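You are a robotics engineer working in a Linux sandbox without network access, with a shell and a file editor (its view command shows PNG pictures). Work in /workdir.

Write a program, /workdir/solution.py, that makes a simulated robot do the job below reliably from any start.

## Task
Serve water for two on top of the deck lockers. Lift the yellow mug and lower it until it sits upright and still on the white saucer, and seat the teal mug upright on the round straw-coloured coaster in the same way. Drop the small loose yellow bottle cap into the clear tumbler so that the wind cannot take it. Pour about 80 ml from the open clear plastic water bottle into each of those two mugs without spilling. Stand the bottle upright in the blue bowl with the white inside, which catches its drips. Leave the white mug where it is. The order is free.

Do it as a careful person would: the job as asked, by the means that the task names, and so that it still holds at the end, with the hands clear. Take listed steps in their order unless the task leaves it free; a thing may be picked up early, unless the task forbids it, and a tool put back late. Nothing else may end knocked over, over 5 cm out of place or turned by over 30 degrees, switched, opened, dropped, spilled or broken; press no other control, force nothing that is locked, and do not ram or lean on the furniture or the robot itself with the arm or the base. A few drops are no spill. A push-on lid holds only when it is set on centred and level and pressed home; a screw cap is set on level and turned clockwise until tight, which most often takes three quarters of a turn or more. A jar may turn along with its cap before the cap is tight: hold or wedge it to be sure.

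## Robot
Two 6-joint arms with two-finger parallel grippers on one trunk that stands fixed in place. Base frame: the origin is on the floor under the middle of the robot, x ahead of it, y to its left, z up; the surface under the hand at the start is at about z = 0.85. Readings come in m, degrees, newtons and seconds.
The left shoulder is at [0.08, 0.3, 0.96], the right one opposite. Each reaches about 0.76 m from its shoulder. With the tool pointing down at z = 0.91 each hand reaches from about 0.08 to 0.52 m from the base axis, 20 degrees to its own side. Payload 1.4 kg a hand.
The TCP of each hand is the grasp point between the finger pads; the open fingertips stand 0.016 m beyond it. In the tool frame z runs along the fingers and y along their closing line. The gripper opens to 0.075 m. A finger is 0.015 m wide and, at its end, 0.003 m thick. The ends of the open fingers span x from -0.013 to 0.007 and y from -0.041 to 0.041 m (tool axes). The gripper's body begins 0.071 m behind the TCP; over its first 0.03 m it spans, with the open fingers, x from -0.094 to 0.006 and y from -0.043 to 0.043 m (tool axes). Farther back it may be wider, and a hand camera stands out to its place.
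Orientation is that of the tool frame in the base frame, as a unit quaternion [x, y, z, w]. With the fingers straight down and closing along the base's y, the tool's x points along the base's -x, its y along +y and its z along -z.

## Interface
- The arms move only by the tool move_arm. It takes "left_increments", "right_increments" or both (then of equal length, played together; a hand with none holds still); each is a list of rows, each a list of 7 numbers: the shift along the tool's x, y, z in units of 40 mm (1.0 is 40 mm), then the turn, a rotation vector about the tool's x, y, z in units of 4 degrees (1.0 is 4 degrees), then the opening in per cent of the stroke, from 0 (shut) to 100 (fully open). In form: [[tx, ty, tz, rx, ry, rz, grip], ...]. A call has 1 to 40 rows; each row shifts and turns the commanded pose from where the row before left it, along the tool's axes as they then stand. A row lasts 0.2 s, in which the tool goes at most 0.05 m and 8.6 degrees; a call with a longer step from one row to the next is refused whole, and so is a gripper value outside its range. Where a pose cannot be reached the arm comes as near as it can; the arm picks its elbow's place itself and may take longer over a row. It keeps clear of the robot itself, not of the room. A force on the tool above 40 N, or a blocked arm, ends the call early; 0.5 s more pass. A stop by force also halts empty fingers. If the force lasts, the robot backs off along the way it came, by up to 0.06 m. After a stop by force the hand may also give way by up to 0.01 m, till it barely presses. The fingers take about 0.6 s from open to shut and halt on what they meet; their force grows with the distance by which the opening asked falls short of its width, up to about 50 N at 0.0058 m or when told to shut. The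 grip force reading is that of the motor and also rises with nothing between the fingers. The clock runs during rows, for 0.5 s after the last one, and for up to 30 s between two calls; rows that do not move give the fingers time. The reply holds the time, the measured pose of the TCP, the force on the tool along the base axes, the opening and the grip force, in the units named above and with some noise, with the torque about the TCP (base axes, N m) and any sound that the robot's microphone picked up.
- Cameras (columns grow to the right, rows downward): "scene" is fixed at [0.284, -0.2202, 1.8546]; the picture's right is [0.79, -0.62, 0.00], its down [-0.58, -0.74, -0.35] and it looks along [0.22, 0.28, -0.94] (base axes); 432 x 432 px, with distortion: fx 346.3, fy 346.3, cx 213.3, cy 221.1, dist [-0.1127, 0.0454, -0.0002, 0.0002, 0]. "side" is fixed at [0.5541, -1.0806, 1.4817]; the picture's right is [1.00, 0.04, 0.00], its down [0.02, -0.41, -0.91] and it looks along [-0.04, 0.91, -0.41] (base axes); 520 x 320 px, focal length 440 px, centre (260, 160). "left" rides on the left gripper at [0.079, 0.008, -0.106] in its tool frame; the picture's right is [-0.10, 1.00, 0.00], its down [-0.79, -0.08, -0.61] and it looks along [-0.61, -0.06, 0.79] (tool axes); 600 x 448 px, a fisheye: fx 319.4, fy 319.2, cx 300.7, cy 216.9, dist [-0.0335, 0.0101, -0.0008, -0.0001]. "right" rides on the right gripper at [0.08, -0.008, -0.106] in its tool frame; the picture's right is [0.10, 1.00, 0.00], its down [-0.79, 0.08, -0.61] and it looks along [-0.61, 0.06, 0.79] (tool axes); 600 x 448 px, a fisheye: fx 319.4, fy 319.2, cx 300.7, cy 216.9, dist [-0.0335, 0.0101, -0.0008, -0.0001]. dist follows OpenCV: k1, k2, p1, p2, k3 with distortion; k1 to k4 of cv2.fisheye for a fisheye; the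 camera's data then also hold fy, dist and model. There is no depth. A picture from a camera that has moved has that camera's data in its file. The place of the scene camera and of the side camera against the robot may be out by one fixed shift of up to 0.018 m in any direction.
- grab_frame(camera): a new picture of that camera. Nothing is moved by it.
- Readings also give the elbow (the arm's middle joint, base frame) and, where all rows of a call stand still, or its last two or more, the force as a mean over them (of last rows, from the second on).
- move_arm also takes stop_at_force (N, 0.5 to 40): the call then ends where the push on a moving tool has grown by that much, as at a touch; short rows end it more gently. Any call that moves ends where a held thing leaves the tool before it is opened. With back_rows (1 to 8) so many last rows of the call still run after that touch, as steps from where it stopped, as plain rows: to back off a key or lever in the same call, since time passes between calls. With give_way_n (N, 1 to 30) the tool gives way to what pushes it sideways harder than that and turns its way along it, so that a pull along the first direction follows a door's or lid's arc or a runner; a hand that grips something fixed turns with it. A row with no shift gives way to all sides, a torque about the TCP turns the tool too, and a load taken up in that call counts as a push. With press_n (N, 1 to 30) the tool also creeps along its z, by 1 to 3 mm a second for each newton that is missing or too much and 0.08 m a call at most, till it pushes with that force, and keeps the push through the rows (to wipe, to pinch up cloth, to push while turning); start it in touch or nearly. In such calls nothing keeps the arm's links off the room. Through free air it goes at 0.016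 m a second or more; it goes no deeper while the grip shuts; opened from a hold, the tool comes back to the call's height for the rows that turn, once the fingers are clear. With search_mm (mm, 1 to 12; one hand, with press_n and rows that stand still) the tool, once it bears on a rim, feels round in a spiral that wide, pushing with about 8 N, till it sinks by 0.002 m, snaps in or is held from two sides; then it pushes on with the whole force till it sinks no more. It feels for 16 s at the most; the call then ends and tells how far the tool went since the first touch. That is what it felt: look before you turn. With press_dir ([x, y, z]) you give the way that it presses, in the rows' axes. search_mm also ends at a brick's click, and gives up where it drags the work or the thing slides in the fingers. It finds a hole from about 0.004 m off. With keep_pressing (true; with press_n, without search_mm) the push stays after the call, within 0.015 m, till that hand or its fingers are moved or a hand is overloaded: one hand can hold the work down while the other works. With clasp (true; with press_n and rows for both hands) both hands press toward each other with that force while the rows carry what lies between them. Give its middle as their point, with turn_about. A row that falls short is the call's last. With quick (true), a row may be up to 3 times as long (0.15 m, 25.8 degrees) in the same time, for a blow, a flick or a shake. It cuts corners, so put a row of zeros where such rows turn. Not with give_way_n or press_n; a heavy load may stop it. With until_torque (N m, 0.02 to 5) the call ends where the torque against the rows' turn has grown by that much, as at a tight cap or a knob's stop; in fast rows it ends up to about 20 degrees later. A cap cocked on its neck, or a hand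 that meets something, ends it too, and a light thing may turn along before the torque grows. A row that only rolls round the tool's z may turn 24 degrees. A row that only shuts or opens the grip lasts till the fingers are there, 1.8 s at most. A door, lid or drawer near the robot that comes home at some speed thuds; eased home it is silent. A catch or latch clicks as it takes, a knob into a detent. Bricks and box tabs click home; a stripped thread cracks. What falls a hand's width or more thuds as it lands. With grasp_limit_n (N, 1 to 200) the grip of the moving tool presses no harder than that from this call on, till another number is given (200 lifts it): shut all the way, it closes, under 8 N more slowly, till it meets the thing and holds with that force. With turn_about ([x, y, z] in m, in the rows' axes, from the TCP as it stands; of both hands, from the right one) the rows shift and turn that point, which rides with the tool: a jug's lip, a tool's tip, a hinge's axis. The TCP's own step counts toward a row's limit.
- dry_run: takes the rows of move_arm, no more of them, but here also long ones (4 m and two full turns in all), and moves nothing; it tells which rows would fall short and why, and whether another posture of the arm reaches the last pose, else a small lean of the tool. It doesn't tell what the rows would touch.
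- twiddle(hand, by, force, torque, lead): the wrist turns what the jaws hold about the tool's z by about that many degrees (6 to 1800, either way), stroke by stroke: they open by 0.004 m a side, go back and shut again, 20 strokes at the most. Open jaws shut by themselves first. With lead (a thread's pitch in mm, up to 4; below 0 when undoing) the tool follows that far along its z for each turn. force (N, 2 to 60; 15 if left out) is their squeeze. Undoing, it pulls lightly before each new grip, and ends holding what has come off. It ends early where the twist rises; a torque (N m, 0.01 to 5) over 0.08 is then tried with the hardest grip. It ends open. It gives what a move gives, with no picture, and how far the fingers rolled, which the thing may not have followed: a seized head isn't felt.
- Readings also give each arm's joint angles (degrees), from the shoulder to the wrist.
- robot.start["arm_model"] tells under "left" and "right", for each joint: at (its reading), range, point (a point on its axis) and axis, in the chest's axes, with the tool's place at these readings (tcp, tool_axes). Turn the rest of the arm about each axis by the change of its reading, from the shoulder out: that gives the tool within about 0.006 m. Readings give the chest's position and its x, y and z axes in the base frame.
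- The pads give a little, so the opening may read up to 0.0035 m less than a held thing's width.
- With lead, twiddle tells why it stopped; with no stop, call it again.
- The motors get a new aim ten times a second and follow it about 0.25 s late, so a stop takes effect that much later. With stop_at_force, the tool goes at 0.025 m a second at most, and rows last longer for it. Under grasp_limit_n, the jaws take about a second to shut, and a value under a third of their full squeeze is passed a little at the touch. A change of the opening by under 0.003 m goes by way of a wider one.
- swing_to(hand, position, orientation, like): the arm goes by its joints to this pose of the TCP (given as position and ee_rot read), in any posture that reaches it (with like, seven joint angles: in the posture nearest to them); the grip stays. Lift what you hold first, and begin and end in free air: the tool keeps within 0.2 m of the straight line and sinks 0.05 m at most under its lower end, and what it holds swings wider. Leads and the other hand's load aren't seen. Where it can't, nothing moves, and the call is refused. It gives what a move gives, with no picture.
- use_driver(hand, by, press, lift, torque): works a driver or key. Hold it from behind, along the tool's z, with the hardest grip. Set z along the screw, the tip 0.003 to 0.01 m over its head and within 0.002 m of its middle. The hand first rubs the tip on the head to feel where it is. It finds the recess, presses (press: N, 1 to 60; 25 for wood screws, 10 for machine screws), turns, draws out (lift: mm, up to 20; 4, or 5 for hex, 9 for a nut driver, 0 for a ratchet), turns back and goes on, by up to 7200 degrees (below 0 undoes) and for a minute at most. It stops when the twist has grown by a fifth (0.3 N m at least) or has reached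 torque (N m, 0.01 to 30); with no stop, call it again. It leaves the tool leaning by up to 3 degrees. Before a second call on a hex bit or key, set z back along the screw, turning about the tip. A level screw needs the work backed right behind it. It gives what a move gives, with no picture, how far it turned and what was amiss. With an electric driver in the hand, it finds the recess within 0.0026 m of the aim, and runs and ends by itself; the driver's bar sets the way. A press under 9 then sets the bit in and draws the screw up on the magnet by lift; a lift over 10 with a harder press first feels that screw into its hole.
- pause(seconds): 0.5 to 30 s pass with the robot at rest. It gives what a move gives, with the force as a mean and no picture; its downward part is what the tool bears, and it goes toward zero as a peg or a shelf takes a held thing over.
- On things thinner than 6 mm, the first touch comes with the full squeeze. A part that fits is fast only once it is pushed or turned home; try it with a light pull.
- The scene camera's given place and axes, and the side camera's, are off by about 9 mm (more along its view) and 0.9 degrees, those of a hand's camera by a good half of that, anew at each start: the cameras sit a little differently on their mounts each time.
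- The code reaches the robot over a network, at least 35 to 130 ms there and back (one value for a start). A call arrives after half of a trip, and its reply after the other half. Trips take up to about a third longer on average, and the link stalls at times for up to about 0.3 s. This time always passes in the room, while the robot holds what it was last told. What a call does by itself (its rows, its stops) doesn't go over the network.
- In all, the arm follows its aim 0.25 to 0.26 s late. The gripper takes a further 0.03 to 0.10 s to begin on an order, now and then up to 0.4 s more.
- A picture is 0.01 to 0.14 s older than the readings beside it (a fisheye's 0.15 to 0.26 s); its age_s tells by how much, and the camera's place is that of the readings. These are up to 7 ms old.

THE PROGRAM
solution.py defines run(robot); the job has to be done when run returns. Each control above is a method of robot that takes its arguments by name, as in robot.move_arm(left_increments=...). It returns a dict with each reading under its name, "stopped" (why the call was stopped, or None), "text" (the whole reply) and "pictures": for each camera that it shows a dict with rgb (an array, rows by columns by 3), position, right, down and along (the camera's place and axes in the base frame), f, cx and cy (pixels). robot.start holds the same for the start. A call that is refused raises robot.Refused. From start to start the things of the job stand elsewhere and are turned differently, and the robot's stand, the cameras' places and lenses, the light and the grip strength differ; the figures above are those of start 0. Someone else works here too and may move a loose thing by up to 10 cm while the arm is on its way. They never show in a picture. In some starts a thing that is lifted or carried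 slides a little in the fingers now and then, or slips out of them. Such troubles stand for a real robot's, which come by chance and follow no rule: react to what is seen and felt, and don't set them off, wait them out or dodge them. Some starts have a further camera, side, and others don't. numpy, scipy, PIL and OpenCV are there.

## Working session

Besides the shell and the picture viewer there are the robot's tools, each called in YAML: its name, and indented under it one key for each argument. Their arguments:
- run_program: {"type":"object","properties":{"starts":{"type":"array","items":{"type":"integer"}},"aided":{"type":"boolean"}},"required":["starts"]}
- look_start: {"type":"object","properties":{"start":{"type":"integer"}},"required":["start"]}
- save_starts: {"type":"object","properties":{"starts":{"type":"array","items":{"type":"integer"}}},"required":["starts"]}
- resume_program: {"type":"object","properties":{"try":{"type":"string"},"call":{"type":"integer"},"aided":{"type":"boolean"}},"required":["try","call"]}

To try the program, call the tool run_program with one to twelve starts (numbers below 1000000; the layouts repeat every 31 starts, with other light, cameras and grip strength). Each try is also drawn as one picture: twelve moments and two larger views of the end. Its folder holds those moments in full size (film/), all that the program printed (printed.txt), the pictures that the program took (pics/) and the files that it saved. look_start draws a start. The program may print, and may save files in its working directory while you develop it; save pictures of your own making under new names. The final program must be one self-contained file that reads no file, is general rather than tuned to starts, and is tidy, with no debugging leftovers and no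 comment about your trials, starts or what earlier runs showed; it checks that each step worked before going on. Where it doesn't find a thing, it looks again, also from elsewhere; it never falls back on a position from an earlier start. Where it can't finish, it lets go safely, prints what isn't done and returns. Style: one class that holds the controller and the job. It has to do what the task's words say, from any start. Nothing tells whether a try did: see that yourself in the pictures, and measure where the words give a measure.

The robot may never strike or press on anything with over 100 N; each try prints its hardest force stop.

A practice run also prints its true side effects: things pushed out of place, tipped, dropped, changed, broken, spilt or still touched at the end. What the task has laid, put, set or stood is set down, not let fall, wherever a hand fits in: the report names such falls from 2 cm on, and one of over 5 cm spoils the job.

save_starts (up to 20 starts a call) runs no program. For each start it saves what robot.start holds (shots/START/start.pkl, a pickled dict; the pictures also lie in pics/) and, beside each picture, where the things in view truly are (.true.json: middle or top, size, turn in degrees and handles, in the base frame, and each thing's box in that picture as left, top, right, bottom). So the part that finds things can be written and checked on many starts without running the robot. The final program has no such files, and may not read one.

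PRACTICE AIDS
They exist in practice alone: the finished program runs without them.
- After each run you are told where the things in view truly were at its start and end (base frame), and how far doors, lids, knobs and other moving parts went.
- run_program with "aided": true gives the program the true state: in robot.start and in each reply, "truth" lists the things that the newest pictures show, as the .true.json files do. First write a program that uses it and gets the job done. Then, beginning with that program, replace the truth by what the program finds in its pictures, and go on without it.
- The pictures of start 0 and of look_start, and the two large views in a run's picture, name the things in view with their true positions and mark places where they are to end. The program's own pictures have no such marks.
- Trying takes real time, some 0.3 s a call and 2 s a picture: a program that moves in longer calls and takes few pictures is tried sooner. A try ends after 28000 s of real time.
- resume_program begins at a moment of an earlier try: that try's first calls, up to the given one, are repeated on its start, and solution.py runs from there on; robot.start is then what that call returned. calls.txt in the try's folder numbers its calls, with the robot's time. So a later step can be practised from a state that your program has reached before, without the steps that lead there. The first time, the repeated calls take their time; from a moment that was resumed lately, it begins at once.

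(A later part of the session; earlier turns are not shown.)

```bash
cd /workdir && cat src/c_see.py
```

```text
    # ------------------------------------------------------------------ pictures

    def start_filter(self):
        """One Gaussian state: the things' feet, the fixed cameras' errors, each arm's joint offsets, backlash
        and shift, and how each hand's load lies in it."""
        arm = np.r_[np.array([1, 1.5, 2, 2, 2, 2.5, 0.3, 0.3, 0.4, 1.2, 1, 1]) * DEG, [0.008] * 3]
        spreads = {name: np.array([1.0, 1.0, 1e-4]) for name in OUTLINES}
        spreads.update({name: np.r_[[0.014] * 3, [1.0 * DEG] * 3] for name in self.fixed})
        spreads.update({hand: arm for hand in SIDE})
        spreads.update({(hand, "load"): np.ones(6) for hand in SIDE})
        ends = np.cumsum([len(spread) for spread in spreads.values()])
        self.slot = {name: slice(end - len(spreads[name]), end) for name, end in zip(spreads, ends)}
        self.spread = np.concatenate(list(spreads.values()))
        self.state, self.covariance = np.zeros(ends[-1]), np.diag(self.spread ** 2)
        self.known, self.handle, self.votes, self.mount, self.seen_at = [], {}, {}, {}, {}
        for hand in SIDE:
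            picture, (position, axes) = self.robot.start["pictures"][hand], self.reading(hand)
            self.mount[hand] = [(picture["position"] - position) @ axes, axes.T @ self.picture_axes(picture)]
            self.seen_at[hand] = self.read_joints(hand)

    def restart(self, key, values, spreads):
        slot = self.slot[key]
        self.state[slot] = values
        self.covariance[slot, :] = self.covariance[:, slot] = 0
        self.covariance[slot, slot] = np.diag(np.square(spreads))

    def foot(self, name):
        return self.state[self.slot[name]].copy()

    def put(self, name, foot, spread=0.01):
        """Starts tracking a standing thing afresh at this place."""
        self.restart(name, foot, [spread, spread, 0.001 if foot[2] > TOP + 0.001 else 1e-4])
        self.votes.pop(name, None)
        if name not in self.known:
            self.known.append(name)

    def forget(self, name):
        if name in self.known:
            self.known.remove(name)

    @staticmethod
    def picture_axes(picture):
        return Rotation.from_matrix(np.array([picture["right"], picture["down"], picture["along"]]).T).as_matrix()

    def snap(self, camera):
        """Takes a picture and notes how the robot stood in it."""
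        picture = self.robot.grab_frame(camera=camera)["pictures"][camera]
        view = dict(picture, camera=camera, maps={}, image=picture["rgb"].astype(np.float32),
                    joints={hand: self.read_joints(hand) for hand in SIDE},
                    widths={hand: self.reply[hand + "_width"] for hand in SIDE})
        self.place_camera(view)
        return view

    def camera_frame(self, view):
        camera = view["camera"]
        if camera in SIDE:
            position, axes = self.true_frame(camera, view["joints"][camera])
            return position + axes @ self.mount[camera][0], axes @ self.mount[camera][1]
        error = self.state[self.slot[camera]]
        return view["position"] + error[:3], Rotation.from_rotvec(error[3:]).as_matrix() @ self.picture_axes(view)

    def place_camera(self, view):
        view["eye"], view["axes"] = self.camera_frame(view)

    def twist(self, frame, keys, pivot):
        """How a frame shifts and turns about a pivot with these parts of the state: 6 by the state's size."""
        origin, axes = frame()
        jacobian = np.zeros((6, len(self.state)))
        for index in np.r_[tuple(self.slot[key] for key in keys)]:
            self.state[index] += 1e-5
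            moved, turned = frame()
            self.state[index] -= 1e-5
            change = turned @ axes.T
            jacobian[:, index] = np.r_[moved + change @ (pivot - origin) - pivot, change[[2, 0, 1], [1, 2, 0]]] / 1e-5
        return jacobian

    def twists(self, view, names):
        """For each thing, how it moves against the camera with the state."""
        camera = self.twist(lambda: self.camera_frame(view), [view["camera"]], view["eye"])
        return {name: self.twist(lambda: self.thing_frame(name, view["joints"]),
                                 [hand, (hand, "load")] if hand else [name], view["eye"]) - camera
                for name, hand in zip(names, map(self.holder, names))}

    @staticmethod
    def lens(view, rays):
        """Pixels of rays given in the camera's axes."""
        x, y, z = np.moveaxis(rays, -1, 0)
        k = [float(value) for value in view.get("dist", np.zeros(5))]
        if view.get("model") == "fisheye":
            radius = np.hypot(x, y) + 1e-9
            angle = np.minimum(np.arctan2(radius, z), 1.7)
            square = angle * angle
            scale = angle * (1 + square * (k[0] + square * (k[1] + square * (k[2] + square * k[3])))) / radius
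            u, v = x * scale, y * scale
        else:
            depth = np.maximum(z, 1e-3)
            x, y = np.clip(x / depth, -2, 2), np.clip(y / depth, -2, 2)
            square = x * x + y * y
            scale = 1 + square * (k[0] + square * (k[1] + square * k[4]))
            u = x * scale + 2 * k[2] * x * y + k[3] * (square + 2 * x * x)
            v = y * scale + k[2] * (square + 2 * y * y) + 2 * k[3] * x * y
        return np.stack([view["cx"] + view["f"] * u, view["cy"] + view.get("fy", view["f"]) * v], -1)

    def project(self, view, points):
        return self.lens(view, (points - view["eye"]) @ view["axes"])

    @staticmethod
    def sample(image, pixels, outside=np.nan):
        flat = pixels.reshape(-1, 2).astype(np.float32)
        padded = np.concatenate([flat, np.zeros((1024 - len(flat) % 1024, 2), np.float32)]).reshape(-1, 1024, 2)
        values = cv2.remap(image, padded, None, cv2.INTER_LINEAR, borderValue=[outside] * 4)
        return values.reshape((-1,) + image.shape[2:])[:len(flat)].reshape(pixels.shape[:-1] + image.shape[2:])

    @staticmethod
    def channel(view, name):
        """A colour channel, in units of a clear edge."""
        if name not in view["maps"]:
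            weights, step = CHANNELS[name]
            view["maps"][name] = cv2.GaussianBlur(view["image"] @ np.float32(weights) / step, (0, 0), 0.7)
        return view["maps"][name]

    def holder(self, name):
        return next((hand for hand in SIDE if self.held[hand] == name), None)

    def loads(self):
        return [name for name in self.held.values() if name]

    def load_frame(self, hand):
        """The foot and axes of a hand's load, in the tool's axes."""
        values = self.state[self.slot[hand, "load"]]
        return values[:3].copy(), Rotation.from_rotvec(values[3:]).as_matrix()

    def thing_frame(self, name, joints=None):
        """A thing's foot and axes, whether it stands or is held."""
        hand = self.holder(name)
        if not hand:
            return self.foot(name), np.eye(3)
        (position, axes), (foot, lie) = self.true_frame(hand, joints and joints[hand]), self.load_frame(hand)
        return position + axes @ foot, axes @ lie

    def hull_points(self, name):
        """Points whose convex hulls make up a thing, in its own axes."""
        circle = self.heading(np.linspace(0, 2 * np.pi, 20, endpoint=False))
        parts = [np.concatenate([circle * radius + UP * z for z in (0, height / 2, height)])
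                 for radius, height in BODIES[name]]
        if name == "bowl":
            parts[0][:20] *= 0.6
        if name in self.handle:
            parts.append(HANDLE[:, :1] * self.heading(self.handle[name]) + HANDLE[:, 1:] * UP)
        return parts

    def free_mask(self, view, name=None, foot=None):
        """Where the picture may show this thing: not the robot, nor things that stand before it."""
        mask = np.ones(view["image"].shape[:2], np.float32)

        def cover(points, border):
            hull = cv2.convexHull(np.clip(self.project(view, points), -3000, 3000).astype(np.int32))
            cv2.fillConvexPoly(mask, hull, 0)
            cv2.polylines(mask, [hull], True, 0, 2 * border)

        for hand in SIDE:
            position, axes = self.true_frame(hand, view["joints"][hand])
            if hand == view["camera"]:
                for finger in np.split(self.both_fingers(FINGER_HULL, view["widths"][hand]), 2):
                    between = [finger + k * (corner - finger) for corner in finger for k in (0.33, 0.67, 1)]
                    cover(position + np.concatenate(between) @ axes.T, 4)
                for edge in np.arange(-0.05, 0.05, 0.02):
                    plate = [(x, y, z) for x in (0.008, -0.1) for y in (edge, edge + 0.02) for z in (-0.058, -0.1)]
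                    cover(position + np.array(plate) @ axes.T, 4)
                cv2.circle(mask, (int(view["cx"]), int(view["cy"])), int(1.02 * view["f"]) + 100, 0, 200)
                continue
            spheres = np.concatenate([self.both_fingers(FINGER, view["widths"][hand]), PALM])
            centres, radii = self.forward(hand, view["joints"][hand], links=True)
            centres = np.concatenate([centres, position + spheres[:, :3] @ axes.T])
            for centre, radius in zip(centres, np.r_[radii, spheres[:, 3]]):
                if (centre - view["eye"]) @ view["axes"][:, 2] > radius:
                    cover(centre + BALL * (radius + 0.008), 1)
        seat = SEATS[name][0] if name in SEATS else None
        for other in self.known + self.loads():
            there, axes = self.thing_frame(other, view["joints"])
            if other == name or (there - view["eye"]) @ view["axes"][:, 2] < 0:
                continue
            if other != seat if foot is None else self.hides(other, there, name, foot, view["eye"]):
                for part in self.hull_points(other):
                    cover(there + part @ axes.T, 2)
        return mask

    def hides(self, other, there, name, foot, eye):
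        """Whether another thing spoils this one's outline where they overlap: it is in front, or shows through."""
        if name in ("bottle", "tumbler"):
            return True
        if self.holder(other) or self.holder(name):
            return bool(self.holder(other))
        if other in ("saucer", "coaster", "cap"):
            return False
        if name in ("saucer", "coaster"):
            return True
        if np.hypot(*(there - foot)[:2]) < 0.03:
            return name == "bowl"
        return np.hypot(*(there - eye)[:2]) < np.hypot(*(foot - eye)[:2])

    def outline(self, name, eye, axes):
        """A thing's edges as seen from eyes (..., 3), all relative to its foot.  For each feature: points,
        tangents, outward normals, which points show, the channel and its sign."""
        eye = (eye @ axes)[..., None, :]
        facing, distance = np.arctan2(eye[..., 1], eye[..., 0]), np.hypot(eye[..., 0], eye[..., 1])
        features = []
        for kind, radius, height, channel, sign in OUTLINES[name]:
            flank = np.arccos(np.minimum(1, radius / (distance + 1e-9)))
            if kind == "side":
                height = np.tile(np.linspace(*height, 8), 2)
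                radial = self.heading(facing + flank * np.repeat([1, -1], 8))
                tangents, outward, shows = UP + 0 * radial, radial, flank + 0 * height > 0.3
            else:
                around = np.linspace(-np.pi, np.pi, 32, endpoint=False)
                radial = self.heading(facing + around)
                tangents, rise, near = np.cross(UP, radial), eye[..., 2] - height, np.abs(around) < flank
                shows = {"ring": rise + 0 * around > 0.15 * distance, "top": near != (rise > 0),
                         "foot": near == (rise > 0), "face": np.abs(around) < flank - 0.25}[kind]
                outward = {"top": radial + UP, "foot": radial - UP, "face": 0 * radial - UP}.get(kind, radial)
            points = radial * radius + np.multiply.outer(height, UP)
            normals = self.unit(np.cross(tangents, points - eye))
            normals *= np.sign((normals * outward).sum(-1, keepdims=True))
            if channel in AGAINST_DARK:
                shows = shows & (self.unit(eye - points) @ axes[2] > 0.2)
            features.append((points @ axes.T, tangents @ axes.T, normals @ axes.T, shows, channel, sign))
        return features

    def evidence(self, view, name, feet, mask, reach=0.003, axes=np.eye(3)):
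        """For each of these feet: the summed edge evidence and the number of edge points in sight."""
        total = count = 0
        rays = (feet - view["eye"]).astype(np.float32)
        for points, _, normals, shows, channel, sign in self.outline(name, -rays, axes):
            points = points + rays[..., None, :]
            step = normals * np.maximum(reach, 1.5 * np.linalg.norm(rays, axis=-1) / view["f"])[..., None, None]
            inner, outer = (self.lens(view, np.float32((points + k * step) @ view["axes"])) for k in (-1, 1))
            image = self.channel(view, channel)
            contrast = np.tanh(sign * (self.sample(image, inner) - self.sample(image, outer)))
            shows = shows & np.isfinite(contrast) & (self.sample(mask, (inner + outer) / 2, 0) > 0.5)
            total, count = total + np.where(shows, contrast, 0).sum(-1), count + shows.sum(-1)
        return total, count

    def support(self, view, name, mask=None, reach=0.003):
        """The edge evidence for a thing being where it is believed to be, and its points in sight."""
        foot, axes = self.thing_frame(name, view["joints"])
        return self.evidence(view, name, foot, self.free_mask(view, name, foot) if mask is None else mask, reach, axes)

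    def find_edges(self, view, points, tangents, normals, image, width, mask=None):
        """Looks across an outline for the nearest step down in the image.  Gives the points that found one,
        how their pixels move across the edge as they shift, and how far off they lie."""
        pixels = self.project(view, points)
        slopes = np.stack([self.project(view, points + 1e-5 * axis) - pixels for axis in np.eye(3)], -1) / 1e-5
        along = np.einsum("nij,nj->ni", slopes, tangents)
        across = self.unit(along[:, ::-1] * [1, -1])
        gradients = np.einsum("ni,nij->nj", across, slopes)
        flip = np.sign((gradients * normals).sum(-1, keepdims=True))
        offsets = np.arange(-width - 1.5, width + 1.6, 0.5)
        profiles = self.sample(image, pixels[:, None] + offsets[:, None] * (across * flip)[:, None])
        steps, offsets = np.nan_to_num(profiles[:, :-4] - profiles[:, 4:]), offsets[3:-3]
        peaks = (steps[:, 1:-1] >= steps[:, :-2]) & (steps[:, 1:-1] >= steps[:, 2:])
        merit = np.where(peaks, steps[:, 1:-1], 0) * np.exp(-0.5 * (offsets / width) ** 2)
        best, rows = merit.argmax(1), np.arange(len(points))
        before, peak, after = (steps[rows, best + k] for k in range(3))
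        misses = offsets[best] + 0.25 * (before - after) / np.minimum(before - 2 * peak + after, -1e-6)
        good = (merit[rows, best] > 0.15) & ((points - view["eye"]) @ view["axes"][:, 2] > 0.02)
        if mask is not None:
            good &= self.sample(mask, pixels, 0) > 0.5
        return points[good], (gradients * flip)[good], misses[good]

    def edge_rows(self, view, name, width, mask):
        """All edge measurements of a thing, with their weights."""
        (foot, axes), rows = self.thing_frame(name, view["joints"]), []
        for points, tangents, normals, shows, channel, sign in self.outline(name, view["eye"] - foot, axes):
            points, gradients, misses = self.find_edges(view, foot + points[shows], tangents[shows], normals[shows],
                                                        sign * self.channel(view, channel), width, mask)
            doubt = 0.0015 if name in ("bottle", "tumbler") else 0.0008
            variances = (0.5 ** 2 + doubt ** 2 * (gradients ** 2).sum(-1)) * max(1, len(points) / 6)
            rows.append((points, gradients, misses, 1 / variances))
        return [np.concatenate(column) for column in zip(*rows)]

    @staticmethod
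    def robust_step(design, misses, weights, information, drift, width):
        """A Gauss-Newton step that discounts stray edges; drift is how far the prior mean was left."""
        step = np.zeros(design.shape[1])
        for scale in (1.5, 1.0, 0.6, 0.4, 0.4):
            damped = weights / (1 + ((misses - design @ step) / (scale * width)) ** 2)
            normal = information + design.T @ (design * damped[:, None])
            step = np.linalg.solve(normal, design.T @ (misses * damped) - information @ drift)
        return step, normal

    def age(self, view):
        """Lets old knowledge fade: things creep a little, and an arm's backlash changes as it moves."""
        for name in self.known:
            slot = self.slot[name]
            self.covariance[slot, slot] += np.diag([0.0004 ** 2, 0.0004 ** 2, 0])
        for hand in SIDE:
            travel = np.abs(view["joints"][hand] - self.seen_at[hand]).max()
            keep = 0.97 * np.exp(-travel / (45 * DEG))
            play, load = slice(self.slot[hand].start + 6, self.slot[hand].start + 12), self.slot[hand, "load"]
            self.state[play] *= keep
            self.covariance[play, :] *= keep
            self.covariance[:, play] *= keep
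            self.covariance[play, play] += np.diag(self.spread[play] ** 2) * (1 - keep ** 2)
            if self.held[hand]:
                self.covariance[load, load] += self.slide(hand, 0.001, 0.7 * DEG)
            self.seen_at[hand] = view["joints"][hand]
        self.place_camera(view)

    def slide(self, hand, shift, turn):
        """The covariance of a load's sliding between the pads, and of its turning about the TCP."""
        jacobian = self.twist(lambda: self.load_frame(hand), [(hand, "load")], np.zeros(3))
        back = np.linalg.inv(jacobian[:, self.slot[hand, "load"]])
        return back @ np.diag(np.square([shift, shift / 3, shift, turn / 2, turn, turn / 2])) @ back.T

    def edges(self, view, masks):
        """The outlines of these things that are in sight: names, rays, normals and the images that show them."""
        edges = []
        for name, mask in masks.items():
            foot, axes = self.thing_frame(name, view["joints"])
            for points, _, normals, shows, channel, sign in self.outline(name, view["eye"] - foot, axes):
                shows = shows & (self.sample(mask, self.project(view, foot + points), 0) > 0.5)
                if shows.any():
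                    rays = foot + points[shows] - view["eye"]
                    edges.append((name, rays, normals[shows], sign * self.channel(view, channel)))
        return edges

    def likeliest(self, sights):
        """The draw of six normal variables that best fits edges to their pictures.  A sight is a view, its
        edges, and the matrix that turns a draw into their shift and turn about the camera."""
        elite = np.zeros((1, 6))
        for count, width, keep in ((1500, 1.4, 25), (600, 0.6, 15), (400, 0.35, 8), (300, 0.18, 4), (200, 0.08, 1)):
            draws = elite[np.arange(count) % len(elite)] + width * self.random.standard_normal((count, 6))
            draws[:len(elite)] = elite
            scores = -0.5 * (draws ** 2).sum(-1)
            for view, edges, root in sights:
                blur = np.linalg.norm(root.T @ np.r_[np.eye(3), np.cross(np.eye(3), edges[0][1][0])]) / np.sqrt(3)
                moves = draws @ root.T
                turns = np.float32(Rotation.from_rotvec(moves[:, 3:]).as_matrix().transpose(0, 2, 1) @ view["axes"])
                shifts = np.float32(moves[:, None, :3] @ view["axes"])
                for _, rays, normals, image in edges:
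                    step = normals * np.clip(0.6 * width * blur, 0.0025, 0.018)
                    inner, outer = (self.sample(image, self.lens(view, np.float32(rays + k * step) @ turns + shifts))
                                    for k in (-1, 1))
                    scores += np.nan_to_num(np.tanh(inner - outer)).sum(-1)
            elite = draws[np.argsort(-scores)[:keep]]
        return elite[0]

    def align(self, view, names):
        """Coarse search for how these things lie against the camera as a whole, within the uncertainty."""
        edges = self.edges(view, self.masks(view, names))
        if sum(len(edge[1]) for edge in edges) >= 12:
            jacobian = np.mean(list(self.twists(view, sorted({edge[0] for edge in edges})).values()), axis=0)
            spread = jacobian @ self.covariance @ jacobian.T + np.eye(6) * 1e-10
            root = np.linalg.cholesky(spread)
            move = root @ self.likeliest([(view, edges, root)])
            self.state += self.covariance @ jacobian.T @ np.linalg.solve(spread, move)
            self.place_camera(view)

    def masks(self, view, names):
        return {name: self.free_mask(view, name, self.thing_frame(name, view["joints"])[0]) for name in names}

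    def absorb(self, view):
        """Updates the filter with one new picture: first the standing things, which fix the camera, then the loads."""
        self.age(view)
        for group in [self.known] + [[name] for name in self.loads()]:
            prior = self.state.copy()
            self.align(view, group)
            self.fit(view, group, prior)

    def fit(self, view, names, prior):
        """Fits the state to the edges of those of the named things that show where they are expected."""
        information, masks = np.linalg.inv(self.covariance), self.masks(view, names)
        for name in names:
            total, count = self.support(view, name, masks[name], 0.004)
            if count < 8 or total < SURE[name] * count:
                del masks[name]
        if not masks:
            self.state = prior
            return self.place_camera(view)
        twists = self.twists(view, list(masks))
        for width in (7, 4, 3, 2, 2) if view["camera"] in SIDE else (3, 2, 2):
            blocks = []
            for name, mask in masks.items():
                points, gradients, misses, weights = self.edge_rows(view, name, width, mask)
                design = np.c_[gradients, np.cross(points - view["eye"], gradients)] @ twists[name]
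                blocks.append((design, misses, weights))
            step, normal = self.robust_step(*map(np.concatenate, zip(*blocks)), information, self.state - prior, width)
            self.state += step
            self.place_camera(view)
        self.covariance = np.linalg.inv(normal)
        self.covariance = (self.covariance + self.covariance.T) / 2

    def calibrate_mount(self, view):
        """Finds where a hand's camera sits, from the edges of the open fingers.  Tells whether it worked."""
        hand = view["camera"]
        position, axes = self.true_frame(hand, view["joints"][hand])
        opening, steps = view["widths"][hand], np.linspace(0, 1, 4, endpoint=False)[:, None]
        points = (FINGER_EDGES[:, :-1, None] + steps * np.diff(FINGER_EDGES, axis=1)[:, :, None]).reshape(-1, 3)
        tangents = np.repeat(np.diff(FINGER_EDGES, axis=1), len(steps), 1).reshape(-1, 3)
        outward = np.repeat([[0, -1, 0], [0, 1, 0]], len(points) // 2, 0)
        points = position + self.both_fingers(points, opening) @ axes.T
        tangents, outward = (self.both_fingers(vectors, 0) @ axes.T for vectors in (tangents, outward))
        dark, nominal = -self.channel(view, "red"), self.mount[hand][0].copy()
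        shifts = self.random.normal(0, 0.006, (4000, 1, 3))
        inner, outer = (self.sample(dark, self.project(view, points + k * outward - shifts @ axes.T))
                        for k in (-0.002, 0.002))
        self.mount[hand][0] = nominal + shifts[np.nan_to_num(np.tanh(inner - outer)).sum(-1).argmax(), 0]
        for width in (5, 3, 2, 2):
            self.place_camera(view)
            _, gradients, misses = self.find_edges(view, points, tangents, outward, dark, width)
            self.mount[hand][0] += self.robust_step(-gradients @ axes, misses, np.full(len(misses), 0.3),
                                                    np.eye(3) / 0.005 ** 2, self.mount[hand][0] - nominal, width)[0]
        if (np.abs(misses) < 1).sum() < 0.7 * len(points):
            self.mount[hand][0] = nominal
            return False
        return True
```

```bash
cd /workdir && cat src/d_find.py src/e_plan.py
```

```text
    # ------------------------------------------------------------------ finding things

    @staticmethod
    def lattice(centre, half, step):
        x, y = np.meshgrid(*(np.arange(-int(size / step), int(size / step) + 1) * step for size in half))
        return centre + np.stack([x.ravel(), y.ravel(), 0 * x.ravel()], -1)

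    def resting(self, name, feet):
        """These places at the height at which the thing would rest there, on the lockers or on its seat."""
        feet = np.array(feet)
        feet[..., 2] = TOP
        if name in SEATS and SEATS[name][0] in self.known:
            seat, height = SEATS[name]
            feet[..., 2] += height * (np.linalg.norm((feet - self.foot(seat))[..., :2], axis=-1) < BODIES[seat][0][0])
        return feet

    @staticmethod
    def paired(name, other):
        return any({thing, seat} == {name, other} for thing, (seat, _) in SEATS.items())

    def match(self, views, name, feet, masks, reach):
        """How well a thing would fit the pictures at each of these feet: up to 1, and 0 where it is unseen."""
        total, count = np.sum([self.evidence(view, name, feet, mask, reach) for view, mask in zip(views, masks)], 0)
        return total / (count + 4 * len(OUTLINES[name]) + 6)

    def search(self, name, views, centre, half):
        """The best vacant place for a thing within a rectangle, and its match."""
        masks = [self.free_mask(view, name) for view in views]
        feet = self.lattice(centre, half, 0.008)
        for other in self.known:
            if other != name and not self.paired(name, other):
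                least = min(BODIES[name][0][0], 0.065) + min(BODIES[other][0][0], 0.065) - 0.02
                feet = feet[np.hypot(*(feet - self.foot(other))[:, :2].T) > least]
        feet = self.resting(name, feet)
        best = feet[np.argsort(-self.match(views, name, feet, masks, 0.006))[:12]]
        feet = np.concatenate([self.lattice(foot, (0.006, 0.006), 0.002) for foot in best])
        scores = self.match(views, name, feet, masks, 0.003)
        return feet[scores.argmax()], scores.max()

    def locate(self, name, views, centre=AREA[0], half=AREA[1], least=0.33):
        """Searches for a thing and tracks it from where it is found.  Tells whether it was."""
        foot, score = self.search(name, views, centre, half)
        if score > least:
            self.put(name, foot, 0.02)
            for view in sorted(views, key=lambda view: -(self.agreement([view], name) or 0)):
                self.place_camera(view)
                self.fit(view, [name], self.state.copy())
        return score > least

    def agreement(self, views, name):
        """The mean edge evidence for a thing being where it is believed to be, or None if too little shows."""
        total, count = np.sum([self.support(view, name) for view in views], 0)
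        return total / count if count >= 12 else None

    def sees(self, views, name):
        return (self.agreement(views, name) or 0) > SURE[name]

    def doubted(self, views, name):
        """Whether the pictures as a whole, or one from a hand, speak against the belief about a thing."""
        least = SURE[name] + 0.1 * bool(self.holder(name))
        groups = [views] + [[view] for view in views if view["camera"] in SIDE]
        agreements = [self.agreement(group, name) for group in groups]
        return any(agreement is not None and agreement < least for agreement in agreements)

    def look(self, *cameras):
        """Takes pictures, updates the filter, and tracks down whatever has been moved or has slid."""
        views = [self.snap(camera) for camera in cameras]
        for view in views:
            self.absorb(view)
        tracked = self.known + [name for name in self.loads() if name != "cap"]
        doubted = [name for name in tracked if self.doubted(views, name)]
        for camera in self.fixed:
            if doubted and camera not in cameras:
                views.append(self.snap(camera))
                self.absorb(views[-1])
        for name in doubted:
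            agreement = self.agreement(views, name) or 0
            if self.holder(name):
                self.refit_load(name, views, max(0.5, agreement + 0.2))
            elif agreement < SURE[name] + 0.15:
                self.locate(name, views, self.foot(name), (0.13, 0.13), max(0.3, agreement + 0.05))
        for view in views:
            for name in MUGS:
                if name in self.known:
                    self.vote_handle(view, name)
        return views

    def refit_load(self, name, views, least):
        """Fits a load anew, allowing for a long slide, and keeps the result if it fits at least this well."""
        hand, before = self.holder(name), (self.state.copy(), self.covariance.copy())
        slot, sights = self.slot[hand, "load"], []
        spread = self.slide(hand, 0.007, 7 * DEG)
        root = np.linalg.cholesky(spread)
        for view in views:
            self.place_camera(view)
            edges = self.edges(view, self.masks(view, [name]))
            if edges:
                sights.append((view, edges, self.twists(view, [name])[name][:, slot] @ root))
        self.state[slot] += root @ self.likeliest(sights)
        self.covariance[slot, slot] += spread / 9
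        for view in views[::-1]:
            self.fit(view, [name], self.state.copy())
        if (self.agreement(views, name) or 0) < least:
            self.state, self.covariance = before
        for view in views:
            self.place_camera(view)

    def vote_handle(self, view, name):
        """Gathers evidence for the side on which a mug has its handle, from the colour beside its body."""
        foot, yaws = self.foot(name), np.arange(72) * 5 * DEG
        mask, image = self.free_mask(view, name, foot), self.channel(view, OUTLINES[name][0][3])
        rim = self.project(view, foot + 0.037 * self.heading(yaws) + 0.086 * UP)
        shows = self.sample(mask, rim, 0) > 0.99
        if shows.sum() < 20 or not self.sees([view], name):
            return
        body = self.project(view, foot + self.hull_points(name)[0] * [1.08, 1.08, 1.03])
        cv2.fillConvexPoly(mask, cv2.convexHull(body.astype(np.int32)), 0)
        pixels = self.project(view, foot + HANDLE[:, :1] * self.heading(yaws)[:, None] + HANDLE[:, 1:] * UP)
        colour = self.sample(image, pixels, 0) / max(np.percentile(self.sample(image, rim[shows], 0), 70), 0.3)
        votes = np.clip(3 * (colour - 0.6), -1, 1) * (self.sample(mask, pixels, 0) > 0.5)
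        self.votes[name] = 0.9 * self.votes.get(name, 0) + votes.sum(-1)
        self.handle[name] = yaws[sum(np.roll(self.votes[name], k) for k in (-1, 0, 1)).argmax()]

    # ------------------------------------------------------------------ planning

    def optimise(self, merit, low, high, count):
        """The best parameters in a box and their merit, by sampling ever closer round the best so far."""
        low, high = np.array(low), np.array(high)
        draws = self.random.uniform(low, high, (count, len(low)))
        for width in (0.12, 0.06, 0.025):
            elite = draws[np.argsort(-merit(draws))[:12]]
            draws = elite[np.arange(count // 3) % len(elite)]
            draws[len(elite):] += width * (high - low) * self.random.standard_normal(draws[len(elite):].shape)
            draws = draws.clip(low, high)
        merits = merit(draws)
        return draws[merits.argmax()], merits.max()

    def handle_spheres(self, yaw):
        centres = HANDLE[1:5, :1] * self.heading(np.asarray(yaw))[..., None, :] + HANDLE[1:5, 1:] * UP
        return np.concatenate([centres, np.full(centres.shape[:-1] + (1,), 0.011)], -1)

    def hand_spheres(self, opening, name=None, load=None):
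        """Spheres round a hand and the thing that it carries, in the tool's axes."""
        spheres = [self.both_fingers(FINGER, opening), PALM]
        if name:
            edge = self.heading(np.arange(8) * np.pi / 4) * (BODIES[name][0][0] - 0.008) + 0.01 * UP
            parts = [np.c_[edge, np.full(8, 0.01)]]
            parts += [[(0, 0, z, radius)] for radius, height in BODIES[name]
                      for z in np.arange(height - radius / 2, radius, -0.03)]
            parts = np.concatenate(parts + ([self.handle_spheres(self.handle[name])] if name in self.handle else []))
            spheres.append(np.c_[load[0] + parts[:, :3] @ load[1].T, parts[:, 3]])
        return np.concatenate(spheres)

    def own_spheres(self, hand):
        name = self.held[hand]
        return self.hand_spheres(self.reply[hand + "_width"], name, name and self.load_frame(hand))

    def arm_spheres(self, hand, poses, spheres):
        """The spheres round a whole arm at these poses, in the base frame, and the joints' room."""
        joints, room = self.joints_for(hand, poses)
        links, radii = self.forward(hand, joints, links=True)
        centres = np.concatenate([poses[..., None, :3] + spheres[:, :3] @ self.axes(poses).swapaxes(-1, -2), links], -2)
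        radii = np.broadcast_to(np.r_[spheres[:, 3], radii][:, None], centres.shape[:-1] + (1,))
        return np.concatenate([centres, radii], -1), room

    def obstacles(self, hand=None, skip=(), gone=()):
        """Upright cylinders (x, y, radius, top) and spheres to keep off.  A skipped mug leaves its handle;
        with a hand, the other arm counts too."""
        names = [name for name in self.known if name not in gone]
        cylinders = [(*self.foot(name)[:2], radius, self.foot(name)[2] + height)
                     for name in names if name not in skip for radius, height in BODIES[name]]
        balls = [self.handle_spheres(self.handle[name]) + np.r_[self.foot(name), 0]
                 for name in names if name in self.handle]
        if hand:
            other = OTHER[hand]
            balls.append(self.arm_spheres(other, self.true_pose(other), self.own_spheres(other))[0] + [0, 0, 0, 0.01])
        return np.reshape(cylinders, (-1, 4)), np.concatenate(balls + [np.zeros((0, 4))])

    def gaps(self, spheres, obstacles):
        """The least distance of each set of spheres from the obstacles, the lockers and the railing; distances
        beyond a hand's width are not told apart."""
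        x, y, z, radius = np.ascontiguousarray(np.moveaxis(np.float32(spheres), -1, 0))
        railing = max([0.81] + [self.foot(name)[0] + BODIES[name][0][0] + 0.02 for name in self.known])
        gaps = np.minimum(z - TOP + 0.005, railing - x)
        for cx, cy, size, top in np.float32(obstacles[0]):
            out, over = np.sqrt((x - cx) ** 2 + (y - cy) ** 2) - size, z - top
            apart = np.sqrt(np.maximum(out, 0) ** 2 + np.maximum(over, 0) ** 2)
            gaps = np.minimum(gaps, apart + np.minimum(np.maximum(out, over), 0))
        low, high = (np.array([bound(part) for part in (x, y, z)]) for bound in (np.min, np.max))
        balls = obstacles[1]
        near = np.linalg.norm(balls[:, :3] - balls[:, :3].clip(low, high), axis=-1) < balls[:, 3] + 0.11
        for cx, cy, cz, size in np.float32(balls[near]):
            gaps = np.minimum(gaps, np.sqrt((x - cx) ** 2 + (y - cy) ** 2 + (z - cz) ** 2) - size)
        return (gaps - radius).min(-1)

    def clearance(self, hand, poses, spheres, obstacles):
        """How far the arm keeps from everything at each pose; negative too where a pose is out of reach."""
        spheres, room = self.arm_spheres(hand, poses, spheres)
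        gaps = self.gaps(spheres, obstacles)
        return np.where(room > 0, gaps, np.minimum(gaps, 0) + 0.2 * room - 0.005)

    def route(self, hand, start, goal, spheres, obstacles, carrying):
        """Poses along a smooth curve that keeps clear of everything, and keeps low with a load; or None."""

        def curve(bends, count):
            t = np.linspace(0, 1, count)[:, None]
            return start + t * (goal - start) + t * (1 - t) * np.c_[4 * (1 - t) ** 2, 6 * t * (1 - t), 4 * t * t] @ bends

        def costs(bends):
            poses = curve(bends, 24)
            gaps = self.clearance(hand, poses, spheres, obstacles)
            steps = np.linalg.norm(np.diff(poses, axis=-2) * SCALE, axis=-1)
            danger = np.maximum(wide - gaps, 0) ** 2 + 0.1 * np.maximum(0.006 - gaps, 0)
            height = carrying * np.maximum(poses[..., 1:, 2] - min(start[2], goal[2]), 0)
            return (steps * (1 + 30 * height) + (steps + 0.004) * 8000 * (danger[..., 1:] + danger[..., :-1])).sum(-1)

        def varied(elite, count, width):
            noise = self.random.standard_normal((count, 3, 6)) + self.random.standard_normal((count, 1, 6))
            bends = elite[np.arange(count) % len(elite)] + width * spread * noise * self.random.random((count, 1, 1))
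            return np.concatenate([elite, bends])

        wide, elite = 0.024 if carrying else 0.03, np.zeros((1, 3, 6))
        span = np.clip(np.linalg.norm((goal - start) * SCALE), 0.12, 0.25)
        spread = span * np.array([0.35, 0.35, 0.35, 1.2, 0 if carrying else 1.2, 0])
        for effort in range(4):
            for width in (1 + effort, 1, 0.6, 0.4, 0.25, 0.15) * bool(effort):
                bends = varied(elite, 80 * effort * (1 + (width > 1)), width)
                elite = bends[np.argsort(costs(bends))[:8]]
            poses = curve(elite[0], 80)
            gaps = self.clearance(hand, poses, spheres, obstacles)
            ends = min(gaps[0], gaps[-1]) - 0.003
            if gaps[-1] < -0.004:
                return None
            if gaps.min() > min((wide, 0.012, 0.009, 0.006)[effort], ends) and (effort or gaps[20:60].min() > wide):
                return poses
        return None

    def polar(self, hand, azimuth, radius, height, pitch, yaw=0, roll=0):
        """The true pose for one that is read, given from the arm's base in degrees that count outward."""
        angles = np.array([azimuth + yaw, 0, roll]) * SIDE[hand] * DEG + [0, pitch * DEG, 0]
        place = BASE * [1, SIDE[hand], 0] + radius * self.heading(np.array(azimuth * SIDE[hand] * DEG)) + height * UP
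        return self.as_pose(*self.true_frame(hand, self.inverse(hand, place, self.axes(np.r_[place, angles]))[0]))

    @staticmethod
    def bearing(hand, place):
        return np.arctan2(place[1] - BASE[1] * SIDE[hand], place[0] - BASE[0])

    def grasp_poses(self, name, foot, grasps):
        """The pose of each grasp (azimuth, pitch, variant), and the step back from it into free air.
        A mug is pinched at its rim, on the side that the variant's sign gives."""
        azimuth, pitch, variant = np.moveaxis(grasps, -1, 0)
        ahead, angles = self.heading(azimuth), np.stack([azimuth, pitch, 0 * pitch], -1)
        apex = self.axes(np.concatenate([ahead, angles], -1)) @ APEX
        if name == "bottle":
            position, back = foot + 0.004 * ahead + (0.1 + 0.012 * variant[..., None]) * UP, -0.07 * ahead
        elif name == "cap":
            position, back = foot + 0.002 * ahead + 0.001 * UP - apex, 0.035 * UP + 0 * ahead
        else:
            slope = np.tan(pitch)[..., None]
            depth = np.minimum(0.021, 0.04 * slope)
            chord = depth / slope + np.minimum(depth / np.tan(pitch[..., None] + 42 * DEG), 0)
            wall = 0.0355 * np.sign(variant[..., None]) * np.cross(UP, ahead)
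            position, back = foot + wall + chord / 2 * ahead + (0.088 - depth) * UP - apex, (depth + 0.02) * UP
        return np.concatenate([position, angles], -1), np.concatenate([back, 0 * back], -1)

    def farther(self, hand, place, margin):
        """The shift of a pose that tests whether the arm has this much reach to spare."""
        return np.r_[(margin + SHORTFALL) * self.heading(self.bearing(hand, place)), 0, 0, 0]

    def contact_clearance(self, hand, name, foot, grasps, obstacles, margin=0.0):
        """The clearance of grasps on a thing at this foot, from the step back to the hold, with a margin of reach."""
        poses, back = self.grasp_poses(name, foot, grasps)
        room = self.joints_for(hand, poses + self.farther(hand, foot, margin))[1]
        poses = np.stack([poses + (name == "cap") * back / 2, poses + back])
        gaps = self.clearance(hand, poses, self.hand_spheres(GRIPS[name].opening), obstacles).min(0)
        return np.where(room > 0, gaps, np.minimum(gaps, 0) + 0.2 * room - 0.005)

    def goal_clearance(self, hand, name, goal, grasps, turns, obstacles, margin):
        """The same where the thing has been carried to the goal and turned."""
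        grasps = grasps + np.multiply.outer(turns, [1, 0, 0])
        gaps = self.contact_clearance(hand, name, goal, grasps, obstacles, margin)
        if name in self.handle:
            handles = self.handle_spheres(self.handle[name] + turns) + np.r_[goal, 0]
            gaps = np.minimum(gaps, self.gaps(handles, obstacles) + 0.005)
        return gaps

    def plan_grasp(self, name, goal):
        """The best way to take a thing and carry it to the goal, or None."""
        hands = [hand for hand in (["right"] if name == "bottle" else SIDE) if not self.held[hand]]
        for margin in (0.012, 0.004, -0.003, -0.003):
            plans = [plan for plan in (self.best_grasp(hand, name, goal, margin) for hand in hands) if plan]
            if plans:
                return max(plans, key=lambda plan: plan.merit - 12 * plan.peak)
        return None

    def best_grasp(self, hand, name, goal, margin):
        """One hand's best grasp with this margin of reach, or None."""
        foot, pitches = self.foot(name), np.array(GRIPS[name].pitches) * DEG
        here = self.obstacles(skip=[name])
        there = self.obstacles(skip=["tumbler"] * (name == "cap"), gone=[name])
        offset = np.array([self.bearing(hand, foot), 0, 0])

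        def gaps(draws):
            grasps = draws[..., :3] + offset
            turns = self.bearing(hand, goal) + draws[..., 3] - grasps[..., 0]
            return np.minimum(self.contact_clearance(hand, name, foot, grasps, here, max(margin, 0.002)),
                              self.goal_clearance(hand, name, goal, grasps, turns, there, margin))

        def merit(draws):
            free = gaps(draws)
            return (120 * np.minimum(free, 0.008) + 25 * np.minimum(free, 0.022) - draws[:, ::3] ** 2 @ [0.15, 0.15]
                    - 2 * np.abs(draws[:, 1] - pitches[1]) - 0.2 * (name == "bottle") * draws[:, 2])

        best, score = self.optimise(merit, [-1.2, pitches[0], -1, -1.2], [1.2, pitches[2], 1, 1.2], 900)
        if gaps(best) < 0:
            return None
        grasp = best[:3] + offset
        start = self.grasp_poses(name, foot, grasp)[0]
        load = (foot - start[:3]) @ self.axes(start), self.axes(start).T
        end = self.carry_poses(load, goal + self.hover_height(name, goal) * UP, self.bearing(hand, goal) + best[3])
        start[2] += self.hover_height(name, foot)
        way = self.route(hand, start, end, self.hand_spheres(0.01, name, load), self.obstacles(gone=[name]), True)
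        return None if way is None else Plan(hand, grasp, score, way[:, 2].max() - start[2])

    def carry_poses(self, load, foot, azimuths, tilts=np.eye(3)):
        """The poses at which a load has its foot there and is upright, with the tool at these azimuths; tilts
        turn it further about the foot."""
        spin = np.asarray(azimuths) - np.arctan2(load[1][2, 1], load[1][2, 0])
        axes = tilts @ self.turn(2, spin) @ load[1].T
        return self.as_pose(foot - axes @ load[0], axes)

    def plan_placing(self, hand, goal):
        """The tool's best azimuth for setting its load down at the goal, and the clearance there."""
        name, load = self.held[hand], self.load_frame(hand)
        yaws = np.arange(-70, 71, 2) * DEG
        azimuths = self.bearing(hand, goal) + yaws
        poses = self.carry_poses(load, goal, azimuths)
        back = self.grasp_poses(name, goal, poses[:, 3:])[1]
        obstacles = self.obstacles(skip=[SEATS[name][0]] * (name == "cap"))
        gaps = self.clearance(hand, np.stack([poses, poses + back]), self.hand_spheres(GRIPS[name].opening), obstacles)
        room = self.joints_for(hand, poses + self.farther(hand, goal, 0.008))[1]
        poses[:, 2] += self.hover_height(name, goal)
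        above = self.clearance(hand, poses, self.own_spheres(hand), obstacles)
        gaps = np.minimum(gaps.min(0), above + 0.003)
        best = np.argmax(np.minimum(gaps, 0.025) + 0.3 * np.minimum(room, 0) - 0.004 * yaws ** 2)
        return azimuths[best], gaps[best]

    def hover_height(self, name, goal):
        """How high over the goal a load must be to clear the rim of its seat."""
        seat = SEATS[name][0]
        on_seat = seat in self.known and np.hypot(*(goal - self.foot(seat))[:2]) < 0.03
        return TOP + on_seat * BODIES[seat][0][1] + 0.027 - goal[2]

    def pour_poses(self, load, foot, pours, tilts):
        """The right hand's poses for pours (azimuth, direction, drop) into a mug at this foot, at these tilts."""
        azimuth, direction, drop = (column[..., None] for column in np.moveaxis(pours, -1, 0))
        toward, sine, cosine = self.heading(direction), np.sin(tilts)[:, None], np.cos(tilts)[:, None]
        height = drop[..., None] + np.maximum(0.088, 0.213 * cosine + 0.018 * sine)
        lip = foot + height * UP - np.interp(tilts, [0, 40 * DEG], [0.1, 0.012])[:, None] * toward
        base = lip - 0.213 * (sine * toward + cosine * UP) - 0.012 * (cosine * toward - sine * UP)
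        turns = self.turn(2, direction) @ self.turn(1, tilts) @ self.turn(2, -direction)
        return self.carry_poses(load, base, azimuth, turns)

    def plan_pour(self, name, foot, load, margin):
        """The best pour into a mug at this foot, a pose from which the left hand can watch it, and the spheres
        that the right arm then takes up; or None."""
        tilts, spheres = np.array([0, 14, 28, 42, 55, 66, 75, 84, 94]) * DEG, self.hand_spheres(0.06, "bottle", load)
        here = np.hypot(*(foot - self.foot(name))[:2]) < 0.03
        others = self.obstacles(skip=[name], gone=["bottle"] + [name] * (not here))
        radius, height = BODIES[name][0]
        obstacles = np.r_[others[0], [[foot[0], foot[1], radius, foot[2] + height]]], others[1]
        bearing = self.bearing("right", foot)

        def pours(draws):
            return draws @ [[1, 1, 0], [0, 1, 0], [0, 0, 1]] + [bearing, bearing + np.pi / 2, 0]

        def gaps(draws):
            poses = self.pour_poses(load, foot, pours(draws), tilts)
            room = np.minimum(self.joints_for("right", poses + self.farther("right", foot, margin))[1], 0)
            return np.where(room < 0, 0.2 * room, self.clearance("right", poses, spheres, obstacles)).min(-1)

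        def merit(draws):
            return 100 * np.minimum(gaps(draws), 0.016) - 25 * draws[:, 2] - draws[:, :2] ** 2 @ [0.2, 0.6]

        best = self.optimise(merit, [-65 * DEG, -45 * DEG, 0.035], [25 * DEG, 25 * DEG, 0.085], 360)[0]
        if gaps(best) < min(margin, 0.012):
            return None
        arm = self.arm_spheres("right", self.pour_poses(load, foot, pours(best), tilts), spheres)[0]
        watch = self.plan_view("left", foot + 0.07 * UP, (50, 56, 64), 0.22, arm, others, 0.012 + margin)
        return None if watch is None else (pours(best), watch, arm.reshape(-1, 4))

    def plan_view(self, hand, target, elevations, distance, arm, obstacles, margin):
        """A pose whose camera sees the target from about this far and this high (least, best, most), clear of
        and not blinded by the other arm's spheres at each of its poses; or None."""
        obstacles = obstacles[0], np.concatenate([obstacles[1], arm.reshape(-1, 4)])

        def assess(draws):
            azimuth, elevation, reach, spin, across, up = np.moveaxis(draws, -1, 0)
            sight = self.turn(2, self.bearing(hand, target) + azimuth) @ self.turn(1, elevation + np.pi / 2)
            axes = sight @ self.turn(2, spin) @ self.turn(1, -across) @ self.turn(0, -up) @ self.mount[hand][1].T
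            ray = -reach[..., None] * sight[..., 2]
            poses = self.as_pose(target + ray - axes @ self.mount[hand][0], axes)
            line = target + np.linspace(0.3, 1, 8)[:, None] * ray[..., None, :]
            blind = self.gaps(np.insert(line, 3, 0.0, -1), (np.zeros((0, 4)), arm[-1]))
            steep = 0.1 * (70 * DEG - poses[..., 4]) + 0.05
            room = np.minimum(self.joints_for(hand, poses)[1] - 2 * DEG, 0)
            gaps = self.clearance(hand, poses, self.hand_spheres(STROKE), obstacles)
            return poses, np.minimum(np.minimum(gaps, blind + 0.015), steep) + room

        def merit(draws):
            return (60 * np.minimum(assess(draws)[1], 0.045) - 8 * np.abs(draws[:, 2] - distance)
                    - 3 * np.abs(draws[:, 1] - elevations[1] * DEG) - 0.5 * draws[:, 4] ** 2)

        best = self.optimise(merit, [-1.2, elevations[0] * DEG, 0.85 * distance, -0.6, -0.65, 0.26],
                             [1.2, elevations[2] * DEG, 1.5 * distance, 3.8, 0.65, 0.44], 900)[0]
        pose, gap = assess(best)
        return pose if gap > margin else None

    def free_spots(self, name, near):
        """Vacant places amid the things where this one could stand, the nearest first."""
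        feet = np.array([self.foot(other) for other in self.known])
        low, high = feet.min(0), feet.max(0)
        spots = self.lattice((low + high) / 2 * [1, 1, 0] + TOP * UP, (high - low)[:2] / 2 - 0.015, 0.025)
        body = np.c_[spots + 0.045 * UP, np.full(len(spots), BODIES[name][0][0])][:, None]
        cylinders, balls = self.obstacles(gone=[name])
        cylinders[:, 3] = 2
        room = self.gaps(body + [0, 0, 0.02, 0], (cylinders, balls))
        order = np.argsort(np.linalg.norm(spots - near, axis=-1) - 4 * np.minimum(room, 0.03))
        return spots[order][room[order] > 0.012]
```

```bash
cd /workdir && cat src/f_move.py
```

```text
    # ------------------------------------------------------------------ moving

    def sag(self, hand, joints):
        """How far each joint gives way, in radians for each newton of load."""
        position, axes = self.forward(hand, joints[..., None, :] + np.r_[np.zeros((1, 6)), 1e-4 * np.eye(6)])
        heights = (position + axes @ self.load_centre[hand])[..., 2]
        return (heights[..., 1:] - heights[..., :1]) / 1e-4 / STIFFNESS

    def play(self, hand, joints, weights=None, **options):
        """Runs through these joint readings, one a row, aiming past them by what the load will sag."""
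        joints = np.array(joints)
        weights = np.broadcast_to(self.weight[hand] if weights is None else weights, len(joints))
        aims = joints + self.trim[hand] + self.sag(hand, joints) * weights[:, None]
        rows = []
        for position, axes in zip(*self.forward(hand, np.clip(aims, *JOINT_RANGE))):
            start, turned = self.command[hand]
            shift, turn = (position - start) @ turned, Rotation.from_matrix(turned.T @ axes).as_rotvec()
            parts = int(max(np.linalg.norm(shift) / 0.048, np.linalg.norm(turn) / (8.3 * DEG))) + 1
            for part in range(parts):
                step = Rotation.from_rotvec(-turn * part / parts).apply(shift / parts)
                rows.append(np.r_[step / 0.04, turn / parts / (4 * DEG), 100 * self.opening[hand] / STROKE].tolist())
            self.command[hand] = position, axes
        self.wanted[hand] = joints[-1]
        for first in range(0, len(rows), 40):
            self.reply = self.robot.move_arm(**{hand + "_increments": rows[first:first + 40]}, **options)
            lost = self.held[hand] and self.reply[hand + "_width"] < GRIPS[self.held[hand]].widths[0]
            if lost:
                self.drop_load(hand)
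            if self.reply["stopped"] or "out of reach" in self.reply["text"]:
                reason = self.reply["stopped"] or "out of reach"
                self.resume(hand)
                raise RuntimeError(f"the {hand} arm stopped: {reason}")
            if lost:
                raise RuntimeError(f"the {hand} hand lost its load")

    def resume(self, hand):
        """After a stop the robot's own aim is unknown, so this sets a new one where the arm is."""
        self.wanted[hand], self.trim[hand] = self.read_joints(hand), np.zeros(6)
        aim = self.wanted[hand] + self.sag(hand, self.wanted[hand]) * self.weight[hand]
        position, axes = self.command[hand] = self.forward(hand, np.clip(aim, *JOINT_RANGE))
        self.reply = self.robot.swing_to(hand=hand, position=position.tolist(), like=self.reply[hand + "_joint angles"],
                                         orientation=Rotation.from_matrix(axes).as_quat().tolist())

    def follow(self, hand, poses, speed):
        """Goes along a path of poses at about this speed, starting and stopping gently."""
        lengths = np.r_[0, np.cumsum(np.linalg.norm(np.diff(poses, axis=0) * SCALE, axis=-1))]
        count = int(lengths[-1] / (0.2 * speed)) + 3
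        paces = np.minimum(np.minimum(np.arange(count) + 1, count - np.arange(count)), 3)
        stations = np.r_[np.cumsum(paces) / paces.sum(), 1] * lengths[-1]
        joints, room = self.joints_for(hand, np.array([np.interp(stations, lengths, part) for part in poses.T]).T)
        if room[-1] < -3 * DEG:
            raise RuntimeError(f"the {hand} arm cannot reach")
        self.play(hand, joints)

    def glide(self, hand, pose, tolerance=0.0015):
        """A short straight move, corrected until the readings agree with it."""
        self.follow(hand, np.array([self.as_pose(*self.true_frame(hand, self.wanted[hand])), pose]), 0.045)
        self.settle(hand, tolerance)

    def settle(self, hand, tolerance=0.0015):
        joints = self.wanted[hand]
        for _ in range(3):
            misses = joints - self.read_joints(hand)
            if np.linalg.norm(self.forward(hand, joints)[0] - self.reading(hand)[0]) < tolerance:
                break
            self.trim[hand] = np.clip(self.trim[hand] + 0.9 * misses, -0.25 / STIFFNESS - DEG, 0.25 / STIFFNESS + DEG)
            self.play(hand, [joints] * 2)

    def travel(self, hand, goal, short=0.0):
        """Goes to a pose by a free way, or to where so much of the way is left."""
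        carrying = self.held[hand] not in (None, "cap")
        poses = self.route(hand, self.true_pose(hand), goal, self.own_spheres(hand), self.obstacles(hand), carrying)
        if poses is None:
            raise RuntimeError(f"the {hand} arm has no free way")
        left = np.r_[np.cumsum(np.linalg.norm(np.diff(poses, axis=0) * SCALE, axis=-1)[::-1])[::-1], 0]
        if short and left[0] < short + 0.04:
            return
        self.trim[hand] = np.zeros(6)
        self.follow(hand, poses[left >= short], 0.1 if carrying else 0.2)

    def sweep(self, hand, pose):
        """Goes to a pose by turning the joints evenly; for moves that keep away from the lockers."""
        start, goal = self.wanted[hand], self.joints_for(hand, pose)[0]
        steps = np.linspace(0, 1, int(np.abs(goal - start).max() / (7 * DEG)) + 3)[1:]
        self.play(hand, start + np.r_[steps, 1][:, None] * (goal - start))

    def park(self, hand):
        pose = self.polar(hand, *PARKED)
        if not self.held[hand] and np.linalg.norm(self.true_pose(hand)[:3] - pose[:3]) > 0.05:
            self.travel(hand, pose)

    def grip(self, hand, opening, rows=4, **options):
        self.opening[hand] = opening
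        self.play(hand, [self.wanted[hand]] * rows, **options)

    def take_load(self, hand, name):
        """From now on the thing is tracked in the tool's axes."""
        position, axes = self.true_frame(hand)
        foot, slot = (self.foot(name) - position) @ axes, self.slot[hand, "load"]
        if name not in MUGS:
            foot[1] = 0
        self.restart((hand, "load"), np.r_[foot, Rotation.from_matrix(axes.T).as_rotvec()], [0.0015] * 3 + [DEG] * 3)
        self.covariance[slot, slot] += self.slide(hand, 0.002, (8 if name in MUGS else 2) * DEG)
        self.load_centre[hand] = foot + axes[2] * BODIES[name][0][1] * 0.45
        self.held[hand] = name
        self.forget(name)

    def drop_load(self, hand):
        """From now on the hand's load is tracked where it stands."""
        name = self.held[hand]
        foot, axes = self.thing_frame(name)
        if name in self.handle:
            self.handle[name] += np.arctan2(axes[1, 0], axes[0, 0])
        self.held[hand], self.weight[hand] = None, 0.0
        self.put(name, self.resting(name, foot), 0.012)
```

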